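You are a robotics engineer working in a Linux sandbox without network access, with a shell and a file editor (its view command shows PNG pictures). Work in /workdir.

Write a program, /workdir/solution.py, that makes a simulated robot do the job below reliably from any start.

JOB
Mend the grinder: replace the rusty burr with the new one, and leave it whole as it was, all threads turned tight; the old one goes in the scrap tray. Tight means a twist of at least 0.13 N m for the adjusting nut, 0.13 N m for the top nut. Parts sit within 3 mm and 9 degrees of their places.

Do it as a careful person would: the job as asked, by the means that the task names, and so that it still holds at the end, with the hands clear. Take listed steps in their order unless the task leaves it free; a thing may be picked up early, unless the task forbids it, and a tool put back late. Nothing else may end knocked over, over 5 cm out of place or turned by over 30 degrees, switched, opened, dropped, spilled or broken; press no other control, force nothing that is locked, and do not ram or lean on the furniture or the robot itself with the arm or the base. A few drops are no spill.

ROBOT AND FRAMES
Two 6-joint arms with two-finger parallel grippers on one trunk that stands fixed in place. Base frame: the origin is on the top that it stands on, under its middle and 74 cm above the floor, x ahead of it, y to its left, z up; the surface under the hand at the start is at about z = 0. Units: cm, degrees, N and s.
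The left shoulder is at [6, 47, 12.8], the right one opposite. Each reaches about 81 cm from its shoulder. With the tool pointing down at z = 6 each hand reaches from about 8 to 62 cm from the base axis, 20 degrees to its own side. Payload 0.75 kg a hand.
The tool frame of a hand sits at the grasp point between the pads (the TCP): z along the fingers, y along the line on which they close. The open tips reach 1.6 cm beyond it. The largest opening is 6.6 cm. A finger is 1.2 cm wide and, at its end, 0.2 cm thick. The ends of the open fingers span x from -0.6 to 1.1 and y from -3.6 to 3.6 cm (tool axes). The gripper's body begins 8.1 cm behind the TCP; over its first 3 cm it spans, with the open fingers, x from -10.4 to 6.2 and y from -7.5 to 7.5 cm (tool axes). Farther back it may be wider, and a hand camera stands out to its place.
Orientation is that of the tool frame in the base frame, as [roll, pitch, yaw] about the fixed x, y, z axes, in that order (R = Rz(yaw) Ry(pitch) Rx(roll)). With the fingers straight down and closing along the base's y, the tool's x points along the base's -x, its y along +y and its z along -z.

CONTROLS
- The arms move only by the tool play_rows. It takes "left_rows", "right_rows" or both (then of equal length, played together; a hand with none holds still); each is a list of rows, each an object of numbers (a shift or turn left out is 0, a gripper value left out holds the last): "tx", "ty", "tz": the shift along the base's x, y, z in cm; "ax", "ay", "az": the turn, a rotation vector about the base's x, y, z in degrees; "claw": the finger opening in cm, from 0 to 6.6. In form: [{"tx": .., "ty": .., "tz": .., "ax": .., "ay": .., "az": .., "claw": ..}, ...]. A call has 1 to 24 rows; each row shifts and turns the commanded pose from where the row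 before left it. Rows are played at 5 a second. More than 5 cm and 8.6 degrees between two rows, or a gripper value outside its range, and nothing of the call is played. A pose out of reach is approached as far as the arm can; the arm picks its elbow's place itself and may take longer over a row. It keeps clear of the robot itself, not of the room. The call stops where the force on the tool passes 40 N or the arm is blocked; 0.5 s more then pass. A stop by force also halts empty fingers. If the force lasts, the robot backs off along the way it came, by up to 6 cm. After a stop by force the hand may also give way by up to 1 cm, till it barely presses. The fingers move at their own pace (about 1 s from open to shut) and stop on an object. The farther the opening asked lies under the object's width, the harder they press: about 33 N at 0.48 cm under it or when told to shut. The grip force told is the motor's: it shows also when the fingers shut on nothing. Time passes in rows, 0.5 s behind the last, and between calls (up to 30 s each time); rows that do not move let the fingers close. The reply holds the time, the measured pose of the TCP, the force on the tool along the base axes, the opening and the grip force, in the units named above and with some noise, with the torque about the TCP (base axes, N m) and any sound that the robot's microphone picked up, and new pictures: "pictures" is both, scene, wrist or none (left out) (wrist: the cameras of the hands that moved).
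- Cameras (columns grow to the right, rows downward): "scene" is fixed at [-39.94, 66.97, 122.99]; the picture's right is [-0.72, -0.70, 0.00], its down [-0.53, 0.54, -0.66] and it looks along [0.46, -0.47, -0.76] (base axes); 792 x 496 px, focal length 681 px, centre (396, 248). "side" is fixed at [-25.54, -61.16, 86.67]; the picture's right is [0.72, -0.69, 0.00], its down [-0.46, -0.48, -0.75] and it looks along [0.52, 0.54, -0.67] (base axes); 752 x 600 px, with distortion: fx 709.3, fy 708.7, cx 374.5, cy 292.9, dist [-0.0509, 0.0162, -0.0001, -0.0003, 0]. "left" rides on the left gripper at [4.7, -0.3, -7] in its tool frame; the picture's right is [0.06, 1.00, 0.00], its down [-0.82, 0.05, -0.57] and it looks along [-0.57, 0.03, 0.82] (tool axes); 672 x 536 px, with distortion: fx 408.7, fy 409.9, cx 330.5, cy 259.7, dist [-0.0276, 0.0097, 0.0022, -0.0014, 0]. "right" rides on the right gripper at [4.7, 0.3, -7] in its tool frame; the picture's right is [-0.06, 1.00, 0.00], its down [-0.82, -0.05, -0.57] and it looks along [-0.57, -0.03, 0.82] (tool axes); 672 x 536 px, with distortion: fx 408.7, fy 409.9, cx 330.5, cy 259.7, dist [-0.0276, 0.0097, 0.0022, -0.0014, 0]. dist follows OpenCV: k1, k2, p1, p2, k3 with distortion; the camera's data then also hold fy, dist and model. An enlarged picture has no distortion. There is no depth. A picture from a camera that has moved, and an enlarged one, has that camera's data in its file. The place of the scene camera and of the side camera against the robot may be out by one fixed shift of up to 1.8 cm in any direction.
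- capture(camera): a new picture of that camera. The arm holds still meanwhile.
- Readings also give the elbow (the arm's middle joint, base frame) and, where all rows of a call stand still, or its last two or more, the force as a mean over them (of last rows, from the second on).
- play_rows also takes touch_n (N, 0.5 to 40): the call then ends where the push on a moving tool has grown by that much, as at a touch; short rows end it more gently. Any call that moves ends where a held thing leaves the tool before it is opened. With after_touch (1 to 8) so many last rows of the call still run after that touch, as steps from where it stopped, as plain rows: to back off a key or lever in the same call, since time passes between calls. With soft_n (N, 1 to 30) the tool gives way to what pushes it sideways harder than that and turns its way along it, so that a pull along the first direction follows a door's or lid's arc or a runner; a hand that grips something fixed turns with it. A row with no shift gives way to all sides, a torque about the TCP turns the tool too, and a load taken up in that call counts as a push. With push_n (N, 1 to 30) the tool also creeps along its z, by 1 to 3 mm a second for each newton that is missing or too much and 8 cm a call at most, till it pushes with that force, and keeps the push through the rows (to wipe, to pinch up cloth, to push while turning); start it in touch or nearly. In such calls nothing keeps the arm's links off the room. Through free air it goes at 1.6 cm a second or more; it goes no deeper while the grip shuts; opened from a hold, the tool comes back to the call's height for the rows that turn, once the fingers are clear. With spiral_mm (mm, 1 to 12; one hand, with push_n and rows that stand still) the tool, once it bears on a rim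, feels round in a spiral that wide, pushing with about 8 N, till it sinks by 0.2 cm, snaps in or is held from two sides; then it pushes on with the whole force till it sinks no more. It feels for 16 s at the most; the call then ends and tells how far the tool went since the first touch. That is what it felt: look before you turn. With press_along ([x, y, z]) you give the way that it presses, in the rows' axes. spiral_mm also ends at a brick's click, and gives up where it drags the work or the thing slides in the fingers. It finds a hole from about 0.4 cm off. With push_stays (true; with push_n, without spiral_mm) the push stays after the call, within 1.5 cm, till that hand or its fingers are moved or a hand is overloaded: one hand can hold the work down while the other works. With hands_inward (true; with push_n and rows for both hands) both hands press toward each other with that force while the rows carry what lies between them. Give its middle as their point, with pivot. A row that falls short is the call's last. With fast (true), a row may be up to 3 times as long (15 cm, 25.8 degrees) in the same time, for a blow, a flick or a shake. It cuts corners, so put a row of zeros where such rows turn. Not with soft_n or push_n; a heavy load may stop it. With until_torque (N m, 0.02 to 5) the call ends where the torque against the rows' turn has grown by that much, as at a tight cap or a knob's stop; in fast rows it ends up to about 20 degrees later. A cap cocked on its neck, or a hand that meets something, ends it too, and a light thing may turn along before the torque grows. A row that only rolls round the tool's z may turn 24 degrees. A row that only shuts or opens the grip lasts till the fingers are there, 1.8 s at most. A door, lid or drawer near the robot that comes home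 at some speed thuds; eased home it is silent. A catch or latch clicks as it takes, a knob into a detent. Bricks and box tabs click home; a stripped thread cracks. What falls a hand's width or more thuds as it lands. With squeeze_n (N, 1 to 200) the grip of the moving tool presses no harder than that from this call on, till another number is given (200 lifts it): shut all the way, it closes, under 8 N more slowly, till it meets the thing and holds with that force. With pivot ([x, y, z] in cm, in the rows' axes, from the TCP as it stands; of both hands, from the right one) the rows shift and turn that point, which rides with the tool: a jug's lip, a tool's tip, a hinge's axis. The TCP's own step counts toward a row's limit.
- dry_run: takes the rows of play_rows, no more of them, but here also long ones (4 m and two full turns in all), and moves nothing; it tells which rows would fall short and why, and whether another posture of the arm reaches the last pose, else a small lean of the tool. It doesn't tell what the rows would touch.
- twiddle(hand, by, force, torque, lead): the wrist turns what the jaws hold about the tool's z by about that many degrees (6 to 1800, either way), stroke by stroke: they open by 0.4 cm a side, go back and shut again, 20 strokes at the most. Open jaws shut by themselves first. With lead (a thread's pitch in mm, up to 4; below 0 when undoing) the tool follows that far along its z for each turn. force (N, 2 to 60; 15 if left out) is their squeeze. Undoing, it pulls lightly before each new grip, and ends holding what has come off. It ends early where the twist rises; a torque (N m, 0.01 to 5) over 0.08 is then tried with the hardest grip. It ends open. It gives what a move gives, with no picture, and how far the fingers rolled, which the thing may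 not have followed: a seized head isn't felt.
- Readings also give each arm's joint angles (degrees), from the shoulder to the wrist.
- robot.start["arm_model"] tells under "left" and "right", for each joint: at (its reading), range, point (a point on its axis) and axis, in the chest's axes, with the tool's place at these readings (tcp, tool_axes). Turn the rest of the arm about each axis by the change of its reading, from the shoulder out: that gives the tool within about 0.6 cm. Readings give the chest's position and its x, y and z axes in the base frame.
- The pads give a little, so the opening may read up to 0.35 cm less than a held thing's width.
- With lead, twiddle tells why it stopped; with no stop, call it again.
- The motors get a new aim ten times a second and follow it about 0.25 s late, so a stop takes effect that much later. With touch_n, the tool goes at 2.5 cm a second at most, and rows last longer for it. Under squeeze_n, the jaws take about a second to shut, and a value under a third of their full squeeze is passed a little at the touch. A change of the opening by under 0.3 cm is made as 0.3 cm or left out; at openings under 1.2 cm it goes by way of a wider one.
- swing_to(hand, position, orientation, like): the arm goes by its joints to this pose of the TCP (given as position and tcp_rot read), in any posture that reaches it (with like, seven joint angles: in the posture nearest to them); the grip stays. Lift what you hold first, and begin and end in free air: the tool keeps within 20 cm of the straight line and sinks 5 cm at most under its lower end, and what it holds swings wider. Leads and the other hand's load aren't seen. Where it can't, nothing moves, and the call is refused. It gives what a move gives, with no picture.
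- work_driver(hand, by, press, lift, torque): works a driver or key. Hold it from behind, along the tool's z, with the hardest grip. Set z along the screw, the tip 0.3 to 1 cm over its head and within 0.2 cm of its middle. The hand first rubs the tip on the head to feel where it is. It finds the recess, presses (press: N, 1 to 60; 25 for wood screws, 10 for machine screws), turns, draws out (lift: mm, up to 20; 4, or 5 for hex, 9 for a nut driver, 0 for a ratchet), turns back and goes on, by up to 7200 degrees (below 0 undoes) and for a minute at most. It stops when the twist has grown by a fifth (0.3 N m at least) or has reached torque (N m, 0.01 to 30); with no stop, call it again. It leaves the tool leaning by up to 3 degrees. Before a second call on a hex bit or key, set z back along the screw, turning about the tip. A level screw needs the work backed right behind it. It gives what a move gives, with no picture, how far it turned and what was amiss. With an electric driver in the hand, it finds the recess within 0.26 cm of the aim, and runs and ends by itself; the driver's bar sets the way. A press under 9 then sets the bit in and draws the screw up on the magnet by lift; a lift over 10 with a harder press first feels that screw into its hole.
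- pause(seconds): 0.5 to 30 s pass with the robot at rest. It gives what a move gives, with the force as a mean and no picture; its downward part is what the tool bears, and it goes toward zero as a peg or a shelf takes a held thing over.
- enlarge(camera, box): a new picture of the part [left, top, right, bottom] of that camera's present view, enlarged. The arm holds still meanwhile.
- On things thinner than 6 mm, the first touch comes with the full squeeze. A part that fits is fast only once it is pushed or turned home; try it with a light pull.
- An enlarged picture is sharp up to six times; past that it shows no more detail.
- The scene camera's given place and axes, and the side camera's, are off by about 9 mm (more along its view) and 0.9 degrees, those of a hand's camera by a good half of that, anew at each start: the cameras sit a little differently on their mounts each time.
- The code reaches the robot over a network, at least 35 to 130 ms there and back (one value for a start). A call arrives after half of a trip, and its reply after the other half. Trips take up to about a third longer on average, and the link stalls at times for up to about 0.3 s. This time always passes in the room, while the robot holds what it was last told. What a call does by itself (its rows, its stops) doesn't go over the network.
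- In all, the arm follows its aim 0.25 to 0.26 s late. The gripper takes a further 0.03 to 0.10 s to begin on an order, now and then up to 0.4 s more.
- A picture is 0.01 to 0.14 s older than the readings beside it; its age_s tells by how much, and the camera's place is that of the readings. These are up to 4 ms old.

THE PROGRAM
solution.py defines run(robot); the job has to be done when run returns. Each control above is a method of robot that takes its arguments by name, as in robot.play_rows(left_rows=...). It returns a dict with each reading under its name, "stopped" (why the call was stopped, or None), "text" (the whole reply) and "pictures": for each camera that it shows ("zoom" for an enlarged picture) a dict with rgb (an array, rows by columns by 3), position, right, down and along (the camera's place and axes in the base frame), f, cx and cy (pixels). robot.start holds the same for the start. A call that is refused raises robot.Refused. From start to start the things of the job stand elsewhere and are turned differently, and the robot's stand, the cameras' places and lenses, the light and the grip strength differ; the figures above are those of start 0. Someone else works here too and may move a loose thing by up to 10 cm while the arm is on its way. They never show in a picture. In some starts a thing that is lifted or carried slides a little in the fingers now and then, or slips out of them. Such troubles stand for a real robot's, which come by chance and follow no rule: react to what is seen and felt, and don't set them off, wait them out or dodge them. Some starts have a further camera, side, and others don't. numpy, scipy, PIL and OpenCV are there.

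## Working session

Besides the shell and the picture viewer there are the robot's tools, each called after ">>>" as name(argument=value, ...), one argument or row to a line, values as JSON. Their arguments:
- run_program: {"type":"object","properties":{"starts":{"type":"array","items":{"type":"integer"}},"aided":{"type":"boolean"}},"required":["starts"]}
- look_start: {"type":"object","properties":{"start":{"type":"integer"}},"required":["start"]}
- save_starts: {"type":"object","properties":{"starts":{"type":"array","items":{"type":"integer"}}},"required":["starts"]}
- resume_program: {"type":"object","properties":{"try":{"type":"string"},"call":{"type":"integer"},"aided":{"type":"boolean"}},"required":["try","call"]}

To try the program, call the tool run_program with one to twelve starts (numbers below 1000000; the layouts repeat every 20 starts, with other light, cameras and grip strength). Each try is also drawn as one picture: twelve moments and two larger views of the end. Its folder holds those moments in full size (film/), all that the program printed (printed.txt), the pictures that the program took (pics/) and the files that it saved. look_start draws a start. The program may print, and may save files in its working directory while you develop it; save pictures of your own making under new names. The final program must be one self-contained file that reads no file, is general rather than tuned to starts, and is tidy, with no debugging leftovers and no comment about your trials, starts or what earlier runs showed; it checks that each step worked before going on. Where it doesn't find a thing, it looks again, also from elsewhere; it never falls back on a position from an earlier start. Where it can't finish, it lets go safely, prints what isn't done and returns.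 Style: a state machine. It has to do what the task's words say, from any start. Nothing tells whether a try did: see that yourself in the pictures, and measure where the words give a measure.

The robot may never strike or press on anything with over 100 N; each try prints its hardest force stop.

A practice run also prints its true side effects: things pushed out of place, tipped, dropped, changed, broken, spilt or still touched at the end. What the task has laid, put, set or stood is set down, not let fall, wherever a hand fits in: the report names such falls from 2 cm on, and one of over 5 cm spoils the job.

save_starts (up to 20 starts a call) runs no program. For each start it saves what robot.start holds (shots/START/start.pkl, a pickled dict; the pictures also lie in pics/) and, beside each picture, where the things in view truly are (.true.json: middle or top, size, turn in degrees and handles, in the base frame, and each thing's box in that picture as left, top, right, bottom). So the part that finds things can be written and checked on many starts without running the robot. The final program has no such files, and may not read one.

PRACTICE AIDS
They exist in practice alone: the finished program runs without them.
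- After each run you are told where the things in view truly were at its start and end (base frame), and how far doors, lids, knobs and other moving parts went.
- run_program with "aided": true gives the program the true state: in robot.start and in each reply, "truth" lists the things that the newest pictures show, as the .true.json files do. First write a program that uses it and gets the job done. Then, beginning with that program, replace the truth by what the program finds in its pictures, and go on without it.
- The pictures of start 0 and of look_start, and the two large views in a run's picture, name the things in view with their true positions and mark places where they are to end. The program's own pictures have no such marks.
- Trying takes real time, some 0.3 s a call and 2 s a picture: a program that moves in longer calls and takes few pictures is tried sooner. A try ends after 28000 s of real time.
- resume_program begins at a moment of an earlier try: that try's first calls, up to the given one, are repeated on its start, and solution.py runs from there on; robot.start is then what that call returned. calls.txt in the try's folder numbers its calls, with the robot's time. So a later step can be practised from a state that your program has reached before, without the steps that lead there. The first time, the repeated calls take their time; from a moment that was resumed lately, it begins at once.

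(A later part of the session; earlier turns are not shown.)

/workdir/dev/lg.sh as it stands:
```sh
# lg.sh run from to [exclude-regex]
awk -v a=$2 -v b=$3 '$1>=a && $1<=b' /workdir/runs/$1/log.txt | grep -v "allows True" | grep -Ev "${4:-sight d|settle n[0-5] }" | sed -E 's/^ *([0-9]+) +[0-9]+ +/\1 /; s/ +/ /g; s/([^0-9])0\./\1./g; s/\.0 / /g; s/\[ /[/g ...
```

>>> run_program(
  starts=[104,108,113,109,101,107],
  aided=true,
)

```text
start 104: the program crashed; ended at 545 s after 273 calls; force stops 0; side effects: none; picture: runs/024_start104/film.png
truly, at the start (base frame, cm): grinder middle [21.2, 11.1, 9.3], turned -152.0 degrees; burr middle [9.1, -4.2, 1.8], turned -40.0 degrees; hopper cover middle [21.3, 10.9, 12.2], turned -152.0 degrees; locking collar middle [21.3, 10.9, 15.5], turned -152.0 degrees; grinder crank middle [17.5, 8.9, 17.9], turned -152.0 degrees; adjusting nut middle [21.3, 10.9, 14.6], turned -152.0 degrees; top nut middle [21.3, 10.9, 18.4], turned -152.0 degrees; boxmill scrap top [16.9, -16.1, 0.4], turned -171.0 degrees; leaflet middle [47.9, 35.2, 13.3], turned -97.0 degrees
truly, at the end (base frame, cm): grinder middle [21.2, 11.1, 9.3], turned -152.0 degrees; burr middle [24.8, 32.1, 1.8], turned -176.0 degrees; hopper cover middle [21.3, 10.9, 12.2], turned -152.0 degrees; locking collar middle [21.3, 10.9, 15.6], turned -151.0 degrees; grinder crank middle [17.4, 8.9, 17.7], turned -152.0 degrees; adjusting nut middle [21.3, 10.9, 14.6], turned -152.0 degrees; top nut middle [26.7, 30.8, 1.3], turned -113.0 degrees; boxmill scrap top [16.9, -16.1, 0.4], turned -171.0 degrees; scrap tray middle [16.9, -16.1, 1.1], turned -171.0 degrees; leaflet middle [47.9, 35.2, 13.3], turned -97.0 degrees
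Trouble: the burr is not where it was.
Trouble: the left arm did not get through (stopped in row 6 (left hand): the held thing left the tool; the commanded pose is now the measured one).
Trouble: the left arm did not get through (out of reach).
Trouble: the left arm did not get through (out of reach).
Trouble: the left arm did not get through (out of reach).
Traceback (most recent call last):
  File "solution.py", line 1816, in run
    _T.f=open('log.txt','w'); _T.job=DropJob(Rec(robot)); _T.job.run()
                                                          ~~~~~~~~~~^^
  File "solution.py", line 1275, in run
    state = state()
  File "solution.py", line 1736, in g
    try: r=f(self,*a,**k); return r
           ~^^^^^^^^^^^^^
  File "solution.py", line 1491, in pick_up
    options = planner.pick_ups(self.arms, np.inf) * (name in self.parked) or planner.pick_ups(self.arms, DETOUR)
              ~~~~~~~~~~~~~~~~^^^^^^^^^^^^^^^^^^^
  File "solution.py", line 1207, in pick_ups
    options, pose, roll = [], self.scene.pose_of(self.name), self.scene.rolls.get(self.name)
                              ~~~~~~~~~~~~~~~~~~^^^^^^^^^^^
  File "solution.py", line 899, in pose_of
    return self.lying[name] @ rolled(name, self.rolls.get(name, 0))
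           ~~~~~~~~~~^^^^^^
KeyError: 'top nut'

start 108: the program ran to its end; ended at 1351 s after 758 calls; force stops 0; side effects: none; picture: runs/024_start108/film.png
truly, at the start (base frame, cm): grinder middle [34.2, -3.6, 9.3], turned -94.0 degrees; burr middle [24.2, -15.9, 1.8], turned 143.0 degrees; hopper cover middle [34.5, -3.6, 12.2], turned -94.0 degrees; locking collar middle [34.5, -3.6, 15.5], turned -94.0 degrees; grinder crank middle [34.2, -7.8, 17.9], turned -94.0 degrees; adjusting nut middle [34.5, -3.6, 14.6], turned -94.0 degrees; top nut middle [34.5, -3.6, 18.4], turned -94.0 degrees; boxmill scrap top [35.0, -20.0, 0.4], turned -90.0 degrees; scrap tray middle [35.0, -20.0, 1.1], turned -90.0 degrees
truly, at the end (base frame, cm): grinder middle [34.4, -4.3, 9.3], turned -84.0 degrees; burr middle [21.1, -18.3, 1.8], turned 178.0 degrees; hopper cover middle [34.7, -4.3, 12.2], turned -84.0 degrees; locking collar middle [34.7, -4.3, 15.6], turned -84.0 degrees; grinder crank middle [7.9, -13.4, 0.9], turned -122.0 degrees; adjusting nut middle [34.7, -4.3, 14.6], turned -84.0 degrees; top nut middle [17.8, -17.0, 1.3], turned 3.0 degrees; boxmill scrap top [35.0, -20.0, 0.4], turned -90.0 degrees; leaflet middle [56.6, 40.6, 13.3], turned -81.0 degrees; scrap tray middle [35.0, -20.0, 1.1], turned -90.0 degrees
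Trouble: the burr is not where it was.
Trouble: the right arm did not get through (stopped in row 7 (right hand): the held thing left the tool; the commanded pose is now the measured one).
Trouble: the right arm did not get through (stopped in row 7 (right hand): the held thing left the tool; the commanded pose is now the measured one).
Trouble: the right arm did not get through (out of reach).
Trouble: the left hand does not come to its place.
Trouble: no hand can get at the top nut.
Trouble: the top nut is not held as it should be.
Trouble: no hand can get at the top nut.
Trouble: no hand can get at the top nut.
Trouble: no hand can get at the top nut.
Trouble: no hand can get at the top nut.
Trouble: no hand can get at the top nut.
Trouble: no hand can get at the top nut.
The grinder is whole with its new burr, both nuts are tight, and the rusty burr is in the tray.

start 113: the program ran to its end; ended at 779 s after 289 calls; force stops 0; side effects: none; picture: runs/024_start113/film.png
truly, at the start (base frame, cm): grinder middle [13.7, -11.7, 9.3], turned -82.0 degrees; burr middle [39.1, -13.9, 1.8], turned 168.0 degrees; hopper cover middle [14.0, -11.7, 12.2], turned -82.0 degrees; locking collar middle [14.0, -11.7, 15.5], turned -82.0 degrees; grinder crank middle [14.6, -15.9, 17.9], turned -82.0 degrees; adjusting nut middle [14.0, -11.7, 14.6], turned -82.0 degrees; top nut middle [14.0, -11.7, 18.4], turned -82.0 degrees; boxmill scrap top [29.1, -27.0, 0.4], turned -88.0 degrees; scrap tray middle [29.1, -27.0, 1.1], turned -88.0 degrees; leaflet middle [51.7, 21.3, 13.3], turned -78.0 degrees
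truly, at the end (base frame, cm): grinder middle [13.7, -11.7, 9.3], turned -82.0 degrees; burr middle [14.2, 17.3, 1.5], turned 16.0 degrees; hopper cover middle [14.0, -11.7, 12.2], turned -82.0 degrees; locking collar middle [14.0, -11.7, 15.6], turned -81.0 degrees; grinder crank middle [20.7, 25.7, 1.3], turned -170.0 degrees; adjusting nut middle [14.0, -11.7, 14.6], turned -82.0 degrees; top nut middle [79.7, -58.8, 1.0], turned -156.0 degrees; boxmill scrap top [29.1, -27.0, 0.4], turned -88.0 degrees; scrap tray middle [29.1, -27.0, 1.1], turned -88.0 degrees; leaflet middle [51.7, 21.3, 13.3], turned -78.0 degrees
The grinder is whole with its new burr, both nuts are tight, and the rusty burr is in the tray.

start 109: the program crashed; ended at 135 s after 83 calls; force stops 0; side effects: none; picture: runs/024_start109/film.png
truly, at the start (base frame, cm): grinder middle [18.9, 16.6, 9.3], turned -135.0 degrees; burr middle [30.0, -8.0, 1.8], turned 172.0 degrees; hopper cover middle [19.1, 16.4, 12.2], turned -135.0 degrees; locking collar middle [19.1, 16.4, 15.5], turned -135.0 degrees; grinder crank middle [16.1, 13.3, 17.9], turned -135.0 degrees; adjusting nut middle [19.1, 16.4, 14.6], turned -135.0 degrees; top nut middle [19.1, 16.4, 18.4], turned -135.0 degrees; boxmill scrap top [25.0, -20.0, 0.4], turned -90.0 degrees; leaflet middle [46.0, 25.9, 13.3], turned -97.0 degrees; scrap tray middle [25.0, -20.0, 1.1], turned -90.0 degrees
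truly, at the end (base frame, cm): grinder middle [18.9, 16.6, 9.3], turned -135.0 degrees; burr middle [32.2, 27.9, 1.8], turned -168.0 degrees; hopper cover middle [19.1, 16.4, 12.2], turned -135.0 degrees; locking collar middle [19.1, 16.4, 15.5], turned -135.0 degrees; grinder crank middle [16.1, 13.3, 17.9], turned -135.0 degrees; adjusting nut middle [19.1, 16.4, 14.6], turned -135.0 degrees; top nut middle [19.1, 16.4, 18.4], turned -135.0 degrees; boxmill scrap top [25.0, -20.0, 0.4], turned -90.0 degrees; leaflet middle [46.0, 25.9, 13.3], turned -97.0 degrees; scrap tray middle [25.0, -20.0, 1.1], turned -90.0 degrees
Trouble: the left arm did not get through (out of reach).
Traceback (most recent call last):
  File "solution.py", line 1816, in run
    _T.f=open('log.txt','w'); _T.job=DropJob(Rec(robot)); _T.job.run()
                                                          ~~~~~~~~~~^^
  File "solution.py", line 1275, in run
    state = state()
  File "solution.py", line 1736, in g
    try: r=f(self,*a,**k); return r
           ~^^^^^^^^^^^^^
  File "solution.py", line 1491, in pick_up
    options = planner.pick_ups(self.arms, np.inf) * (name in self.parked) or planner.pick_ups(self.arms, DETOUR)
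              ~~~~~~~~~~~~~~~~^^^^^^^^^^^^^^^^^^^
  File "solution.py", line 1207, in pick_ups
    options, pose, roll = [], self.scene.pose_of(self.name), self.scene.rolls.get(self.name)
                              ~~~~~~~~~~~~~~~~~~^^^^^^^^^^^
  File "solution.py", line 899, in pose_of
    return self.lying[name] @ rolled(name, self.rolls.get(name, 0))
           ~~~~~~~~~~^^^^^^
KeyError: 'burr'

start 101: the program ran to its end; ended at 1027 s after 366 calls; force stops 1, the hardest at 61 N; side effects: none; picture: runs/024_start101/film.png
truly, at the start (base frame, cm): grinder middle [29.5, 10.5, 9.3], turned -43.0 degrees; burr middle [33.4, -6.4, 1.8], turned -171.0 degrees; hopper cover middle [29.7, 10.7, 12.2], turned -43.0 degrees; locking collar middle [29.7, 10.7, 15.5], turned -43.0 degrees; grinder crank middle [32.8, 7.8, 17.9], turned -43.0 degrees; adjusting nut middle [29.7, 10.7, 14.6], turned -43.0 degrees; top nut middle [29.7, 10.7, 18.4], turned -43.0 degrees; boxmill scrap top [35.0, -20.0, 0.4], turned -90.0 degrees; scrap tray middle [35.0, -20.0, 1.1], turned -90.0 degrees; leaflet middle [55.3, 27.4, 13.3], turned -100.0 degrees
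truly, at the end (base frame, cm): grinder middle [29.5, 10.5, 9.3], turned -43.0 degrees; burr middle [33.2, 32.8, 1.5], turned -120.0 degrees; hopper cover middle [29.7, 10.7, 12.2], turned -43.0 degrees; locking collar middle [29.6, 10.8, 15.6], turned -43.0 degrees; grinder crank middle [36.6, 33.2, 1.3], turned 96.0 degrees; adjusting nut middle [29.7, 10.7, 14.6], turned -43.0 degrees; top nut middle [27.6, 36.9, 1.3], turned 56.0 degrees; boxmill scrap top [35.0, -20.0, 0.4], turned -90.0 degrees; scrap tray middle [35.0, -20.0, 1.1], turned -90.0 degrees
Trouble: the left arm did not get through (stopped in row 5 (left hand): the force on the tool passed its limit at 61 N (the readings are from after the stop); the commanded pose is now the measured one).
Trouble: the burr is not where it was.
The grinder is whole with its new burr, both nuts are tight, and the rusty burr is in the tray.

start 107: the program crashed; ended at 205 s after 105 calls; force stops 0; side effects: none; picture: runs/024_start107/film.png
truly, at the start (base frame, cm): grinder middle [16.4, 1.1, 9.3], turned -131.0 degrees; burr middle [17.0, -19.6, 1.8], turned 140.0 degrees; hopper cover middle [16.7, 0.9, 12.2], turned -131.0 degrees; locking collar middle [16.7, 0.9, 15.5], turned -131.0 degrees; grinder crank middle [13.9, -2.3, 17.9], turned -131.0 degrees; adjusting nut middle [16.7, 0.9, 14.6], turned -131.0 degrees; top nut middle [16.7, 0.9, 18.4], turned -131.0 degrees; boxmill scrap top [30.0, -20.0, 0.4], turned -90.0 degrees; scrap tray middle [30.0, -20.0, 1.1], turned -90.0 degrees; leaflet middle [47.4, 27.9, 13.3], turned -97.0 degrees
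truly, at the end (base frame, cm): grinder middle [16.4, 1.1, 9.3], turned -131.0 degrees; burr middle [7.6, -21.0, 1.5], turned -144.0 degrees; hopper cover middle [16.7, 0.9, 12.2], turned -131.0 degrees; locking collar middle [16.7, 0.9, 15.5], turned -131.0 degrees; grinder crank middle [13.9, -2.3, 17.9], turned -131.0 degrees; adjusting nut middle [16.7, 0.9, 14.6], turned -131.0 degrees; top nut middle [16.7, 0.9, 18.4], turned -131.0 degrees; boxmill scrap top [30.0, -20.0, 0.4], turned -90.0 degrees; scrap tray middle [30.0, -20.0, 1.1], turned -90.0 degrees
Trouble: the right arm did not get through (out of reach).
Traceback (most recent call last):
  File "solution.py", line 1816, in run
    _T.f=open('log.txt','w'); _T.job=DropJob(Rec(robot)); _T.job.run()
                                                          ~~~~~~~~~~^^
  File "solution.py", line 1275, in run
    state = state()
  File "solution.py", line 1736, in g
    try: r=f(self,*a,**k); return r
           ~^^^^^^^^^^^^^
  File "solution.py", line 1491, in pick_up
    options = planner.pick_ups(self.arms, np.inf) * (name in self.parked) or planner.pick_ups(self.arms, DETOUR)
              ~~~~~~~~~~~~~~~~^^^^^^^^^^^^^^^^^^^
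  File "solution.py", line 1207, in pick_ups
    options, pose, roll = [], self.scene.pose_of(self.name), self.scene.rolls.get(self.name)
                              ~~~~~~~~~~~~~~~~~~^^^^^^^^^^^
  File "solution.py", line 899, in pose_of
    return self.lying[name] @ rolled(name, self.rolls.get(name, 0))
           ~~~~~~~~~~^^^^^^
KeyError: 'burr'
```

```bash
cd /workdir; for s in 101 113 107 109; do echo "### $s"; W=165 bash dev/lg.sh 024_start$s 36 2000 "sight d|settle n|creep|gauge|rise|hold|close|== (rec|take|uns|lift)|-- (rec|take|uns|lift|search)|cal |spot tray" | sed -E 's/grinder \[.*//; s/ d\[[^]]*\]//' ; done
```

```text
### 101
36 allows False [33.01 -6.51 3.99] 
37 allows False [33.06 -6.49 3.99] 
42 spot burr r2 roll None [32.63 -6.5 -.03] y9 t T[[33.4, -6.4] z y-171 t0] .91/133
49 spot burr r2 roll None [32.67 -6.53 -.03] y10 t T[[33.4, -6.4] z y-171 t0] .85/156
54 -- pick_up left 
60 ## dropped burr [34. 32.] tilt 59
60 == search burr
64 spot burr r36 roll 0 [38.23 30.86 -.] y24 t T[[38.4, 30.8] z y-166 t0] .97/46
64 roll 0
64 == pick_up burr
69 spot burr r2 roll 0 [38.24 30.67 .02] y14 t T[[38.4, 30.8] z y-166 t0] .96/123
75 spot burr r2 roll 0 [38.24 30.66 -.02] y13 t T[[38.4, 30.8] z y-166 t0] .91/152
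82 -- pick_up left 
83 allows False [34. 32. 9.28] 
89 ## dropped burr [34. 32.] tilt 61
89 == search burr
93 spot burr r36 False roll 0 [36.45 30.69 .] y66 t T[[33.2, 32.7] z-.7 y-120 t99] .43/34
96 spot burr r36 False roll 0 [36.45 30.69 .] y66 t T[[33.2, 32.7] z-.7 y-120 t99] .63/23
100 spot burr r36 roll 98 [56.34 37.69 -.04] y159 t T[[33.2, 32.7] z-.7 y-120 t99] .87/19
100 roll 98
100 == pick_up burr
104 -- pick_up left Trouble('the left arm did not get through (stopped in row 5 (left hand): the force on the tool passed its limit at 61 N (the readings are from af
118 == pick_up burr
123 spot burr r2 False roll 98 [56.34 37.69 -.04] y159 t T[[33.2, 32.7] z-.7 y-120 t99] .36/78
123 spot burr r12 False roll 98 [56.34 37.69 -.04] y159 t T[[33.2, 32.7] z-.7 y-120 t99] .71/46
123 -- pick_up left Trouble('the burr is not where it was') 
149 == search burr
153 spot burr r36 False roll 0 [56.34 37.69 -.04] y159 t T[[33.2, 32.7] z-.7 y-120 t99] .65/21
156 spot burr r36 False roll 0 [56.34 37.69 -.04] y159 t T[[33.2, 32.7] z-.7 y-120 t99] .60/39
159 spot burr r36 False roll 0 [56.34 37.69 -.04] y159 t T[[33.2, 32.7] z-.7 y-120 t99] .71/18
159 ## NOT FOUND burr T[[33.2, 32.7] z-.7 y-120 t99]
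163 spot burr r36 False roll 0 [56.34 37.69 -.04] y159 t T[[33.2, 32.7] z-.7 y-120 t99] -
168 spot burr r36 False roll 0 [56.34 37.69 -.04] y159 t T[[33.2, 32.7] z-.7 y-120 t99] .71/54
173 spot burr r36 False roll 0 [56.34 37.69 -.04] y159 t T[[33.2, 32.7] z-.7 y-120 t99] -
173 ## FAILED burr T[[33.2, 32.7] z-.7 y-120 t99]
173 ## next top nut
272 allows False [34. 32. 9.47] 
273 allows False [34. 32. 9.69] 
279 ## dropped top nut [34. 32.] tilt 67
279 == search top nut
283 spot top nut r36 False roll 0 [35.25 31.58 .] y-3 t T[[27.6, 36.9] z-.3 y56 t90] .82/22
286 spot top nut r36 False roll 0 [35.25 31.58 .] y-3 t T[[27.6, 36.9] z-.3 y56 t90] .57/14
290 spot top nut r36 False roll 0 [35.25 31.58 .] y-3 t T[[27.6, 36.9] z-.3 y56 t90] .75/20
290 ## NOT FOUND top nut T[[27.6, 36.9] z-.3 y56 t90]
294 spot top nut r36 False roll 0 [35.25 31.58 .] y-3 t T[[27.6, 36.9] z-.3 y56 t90] .79/28
299 spot top nut r36 False roll 0 [35.25 31.58 .] y-3 t T[[27.6, 36.9] z-.3 y56 t90] 1.00/33
304 spot top nut r36 False roll 0 [35.25 31.58 .] y-3 t T[[27.6, 36.9] z-.3 y56 t90] .97/32
304 ## FAILED top nut T[[27.6, 36.9] z-.3 y56 t90]
304 ## next crank
331 allows False [34. 32. 9.75] 
338 ## dropped crank [34. 32.] tilt 70
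338 == search crank
343 spot crank r36 False roll 0 [35.86 31.36 .] y66 t T[[36.6, 33.2] z-.2 y96 t86] .68/76
346 spot crank r36 False roll 0 [35.86 31.36 .] y66 t T[[36.6, 33.2] z-.2 y96 t86] .78/60
350 spot crank r36 False roll 0 [35.86 31.36 .] y66 t T[[36.6, 33.2] z-.2 y96 t86] .78/63
350 ## NOT FOUND crank T[[36.6, 33.2] z-.2 y96 t86]
354 spot crank r36 False roll 0 [35.86 31.36 .] y66 t T[[36.6, 33.2] z-.2 y96 t86] .77/99
359 spot crank r36 False roll 0 [35.86 31.36 .] y66 t T[[36.6, 33.2] z-.2 y96 t86] .53/120
364 spot crank r36 False roll 0 [35.86 31.36 .] y66 t T[[36.6, 33.2] z-.2 y96 t86] .73/116
364 ## FAILED crank T[[36.6, 33.2] z-.2 y96 t86]
364 ## next None
### 113
39 spot burr r2 roll None [39.25 -13.79 -.05] y-12 t T[[39.1, -13.9] z y168 t0] .96/130
46 spot burr r2 roll None [39.23 -13.8 -.08] y-11 t T[[39.1, -13.9] z y168 t0] .92/155
56 -- pick_up right 
62 ## dropped burr [20. 18.] tilt 68
62 == search burr
68 spot burr r36 False roll 0 [20.04 22.18 .] y8 t T[[18.9, 18.3] z-1.2 y168 t99] .80/19
71 spot burr r36 False roll 0 [20.04 22.18 .] y8 t T[[18.9, 18.3] z-1.2 y168 t99] .61/23
75 spot burr r36 False roll 0 [20.04 22.18 .] y8 t T[[18.9, 18.3] z-1.2 y168 t99] .65/20
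75 ## NOT FOUND burr T[[18.9, 18.3] z-1.2 y168 t99]
79 spot burr r36 False roll 0 [20.04 22.18 .] y8 t T[[18.9, 18.3] z-1.2 y168 t99] .91/44
84 spot burr r36 False roll 0 [20.04 22.18 .] y8 t T[[18.9, 18.3] z-1.2 y168 t99] .42/43
89 spot burr r36 False roll 0 [20.04 22.18 .] y8 t T[[18.9, 18.3] z-1.2 y168 t99] .62/23
89 ## FAILED burr T[[18.9, 18.3] z-1.2 y168 t99]
89 ## next top nut
187 allows False [20. 18. 12.04] 
193 ## dropped top nut [20. 18.] tilt 69
193 == search top nut
199 spot top nut r36 False roll 0 [20.24 19.66 .] y-58 t T[[79.7, -58.8] z-.7 y-156 t53] .59/17
202 spot top nut r36 False roll 0 [20.24 19.66 .] y-58 t T[[79.7, -58.8] z-.7 y-156 t53] .62/13
206 spot top nut r36 False roll 0 [20.24 19.66 .] y-58 t T[[79.7, -58.8] z-.7 y-156 t53] .85/13
206 ## NOT FOUND top nut T[[79.7, -58.8] z-.7 y-156 t53]
211 spot top nut r36 False roll 0 [20.24 19.66 .] y-58 t T[[79.7, -58.8] z-.7 y-156 t53] -
216 spot top nut r36 False roll 0 [20.24 19.66 .] y-58 t T[[79.7, -58.8] z-.7 y-156 t53] -
221 spot top nut r36 False roll 0 [20.24 19.66 .] y-58 t T[[79.7, -58.8] z-.7 y-156 t53] -
221 ## FAILED top nut T[[79.7, -58.8] z-.7 y-156 t53]
221 ## next crank
252 allows False [20. 18. 12.91] 
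259 ## dropped crank [20. 18.] tilt 56
259 == search crank
266 spot crank r36 False roll 0 [20.57 19.61 .] y149 t T[[20.7, 25.7] z-.2 y-170 t86] -
269 spot crank r36 False roll 0 [20.57 19.61 .] y149 t T[[20.7, 25.7] z-.2 y-170 t86] .84/68
273 spot crank r36 False roll 0 [20.57 19.61 .] y149 t T[[20.7, 25.7] z-.2 y-170 t86] -
273 ## NOT FOUND crank T[[20.7, 25.7] z-.2 y-170 t86]
277 spot crank r36 False roll 0 [20.57 19.61 .] y149 t T[[20.7, 25.7] z-.2 y-170 t86] .80/107
282 spot crank r36 False roll 0 [20.57 19.61 .] y149 t T[[20.7, 25.7] z-.2 y-170 t86] .76/123
287 spot crank r36 False roll 0 [20.57 19.61 .] y149 t T[[20.7, 25.7] z-.2 y-170 t86] .71/111
287 ## FAILED crank T[[20.7, 25.7] z-.2 y-170 t86]
287 ## next None
### 107
42 spot burr r2 roll None [17.53 -19.75 .03] y-40 t T[[17.0, -19.6] z y140 t0] .94/130
47 spot burr r2 roll None [17.55 -19.76 .01] y-40 t T[[17.0, -19.6] z y140 t0] .94/155
51 -- pick_up right 
57 ## dropped burr [8. -20.] tilt 58
57 == search burr
61 spot burr r36 roll 0 [7.1 -15.49 -.03] y-35 t T[[6.5, -15.5] z y142 t0] 1.00/46
61 roll 0
61 == pick_up burr
66 spot burr r2 roll 0 [7.04 -15.57 .03] y-39 t T[[6.5, -15.5] z y142 t0] .86/127
71 spot burr r2 roll 0 [7.09 -15.57 -.03] y-38 t T[[6.5, -15.5] z y142 t0] .88/157
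76 -- pick_up right 
105 == pick_up burr
105 -- pick_up left KeyError('burr') 
### 109
40 spot burr r2 roll None [30.43 -8.03 .17] y-8 t T[[30.0, -8.0] z y172 t0] .95/134
47 spot burr r2 roll None [30.38 -8.05 .16] y-8 t T[[30.0, -8.0] z y172 t0] .91/152
57 -- pick_up left 
83 == pick_up burr
83 -- pick_up left KeyError('burr') 
```

```bash
cd /workdir && ls && wc -l src/*.py && ls runs 2>/dev/null | tail -20; cat dev/build.sh; cat dev/lg.sh; cat dev/e_drop.py
```

```text
__pycache__
dev
pics
runs
shots
solution.py
src
src_old
start0
v
   87 src/a_geom.py
  153 src/b_model.py
  240 src/c_vision.py
  309 src/d_arm.py
   63 src/e_calib.py
  277 src/f_scene.py
  116 src/g_plan.py
  446 src/h_job.py
 1691 total
021_start8
021_start9
022_start10
022_start13
022_start2
022_start3
023_start0
023_start1
023_start13
023_start14
023_start4
023_start7
023_start8
023_start9
024_start101
024_start104
024_start107
024_start108
024_start109
024_start113
#!/bin/bash
# build.sh [dev files to append]
cd /workdir
python - "$@" <<'P'
import glob,sys
parts=[open(f).read().strip('\n') for f in sorted(glob.glob('src/*.py'))]+[open(f'dev/{n}.py').read() for n in sys.argv[1:]]
open('solution.py','w').write('\n\n\n'.join(parts).rstrip('\n')+'\n')
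P
python -m py_compile solution.py
# lg.sh run from to [exclude-regex]
awk -v a=$2 -v b=$3 '$1>=a && $1<=b' /workdir/runs/$1/log.txt | grep -v "allows True" | grep -Ev "${4:-sight d|settle n[0-5] }" | sed -E 's/^ *([0-9]+) +[0-9]+ +/\1 /; s/ +/ /g; s/([^0-9])0\./\1./g; s/\.0 / /g; s/\[ /[/g; s/ \]/]/g; s/adjusting nut/adj/; s/ miss//; s/ True//' | cut -c1-${W:-175}
# ---- dev experiment: drop parts on purpose and practise standing them up
class DropJob(Job):
    def __init__(s,robot):
        super().__init__(robot); s.rng=np.random.default_rng(int(abs(robot.start['left_position'][0])*1000+abs(robot.start['right_position'][1])*100))
        s.drops={'burr':2,'top nut':3,'crank':3}; s.ex='burr'; s.fails=0; s.headed=False
    @property
    def due(s): return s.ex
    def next(s):
        s.ex={'burr':'top nut','top nut':'crank','crank':None}[s.ex]; s.fails=0; s.troubles=0; _log('## next',s.ex)
        return s.choose
    def choose(s):
        sc=s.scene
        if s.ex is None: return s.finish
        if s.troubles>9:
            _log('## FAILED',s.ex,_truth(s.ex))
            if sc.held: return None
            sc.forget(s.ex); return s.next()
        if sc.missing or sc.held or s.ex in sc.stack: return super().choose()
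        return s.pick_up
    def search(s):
        sc=s.scene; name=max(sc.missing)
        if sc.bare is None or name=='tray' or s.troubles==0: return super().search()
        last,sc.rolls[name]=sc.lying[name][:2,3],0; _log('== search',name)
        arm=s.use(s.nearest(upright(*last)))
        for _ in s.look_round(upright(*last),TRAVEL+5,first=s.troubles):
            if sc.spot(name,sc.shoot(arm),EXTENT-9,0.85): _log('   roll',sc.rolls[name]); return s.choose
        _log('## NOT FOUND',name,_truth(name))
        for r in s.robot.log[::-1][:12]:
            t=[t for t in r[3].get('truth') or [] if t['name']==_N.get(name,name)]
            if t:
                at=t[0]['centre'][:2]; arm=s.use(s.nearest(upright(*at)))
                if norm(at-sc.grinder[:2,3])>20:
                    for _ in s.look_round(upright(*at),12): sc.spot(name,sc.shoot(arm),EXTENT-9,2)
                break
        s.troubles=10; return s.choose
    def carry(s):
        sc=s.scene; name=sc.held; arm=s.use(next(a for a in s.arms if a.hold is not None))
        head=crosswise(arm.hold) and name=='top nut' and not s.headed and arm.hold[2,2]<0
        if crosswise(arm.hold) and not head: return s.park
        if not head and not s.drops[name]:
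            s.park(); _log('## OK',name,_truth(name)); return s.next()
        s.headed|=head; s.drops[name]-=not head
        pl=Planner(sc,name); spots=lattice(MIDDLE,EXTENT,2); d=norm(spots-arm.shoulder[:2],axis=1)
        room=np.minimum(cKDTree(sc.obstacles()[:,:2]).query(spots)[0],pl.room_at(spots))-.3*np.abs(d-33)-99*(spots[:,0]<8)
        at=spots[room.argmax()]; out=arm.outward(at)
        for _ in range(30):
            lean=s.rng.uniform(58,70); a=s.rng.uniform(-25,25)
            roll=s.rng.choice([-90,90,60,-60,120,-120]) if name=='crank' else 160*s.rng.choice([-1,1]) if head else 0
            T=arm.posed((*at,s.rng.uniform(9,13)),np.r_[lean*heading(-90+a),roll])
            if arm.allows(T): break
        arm.travel(T); name,pose=sc.let_go(arm); arm.grip(6.6); arm.glide(raised(arm.posed(T[:3,3],np.r_[0,-20,roll]),8)); sc.lose(name,pose); s.troubles=1
        _log('## dropped',name,at,'tilt %.0f'%np.degrees(np.arccos(pose[2,2])))
        return s.choose
def run(robot):
    _T.f=open('log.txt','w'); _T.job=DropJob(Rec(robot)); _T.job.run()
```

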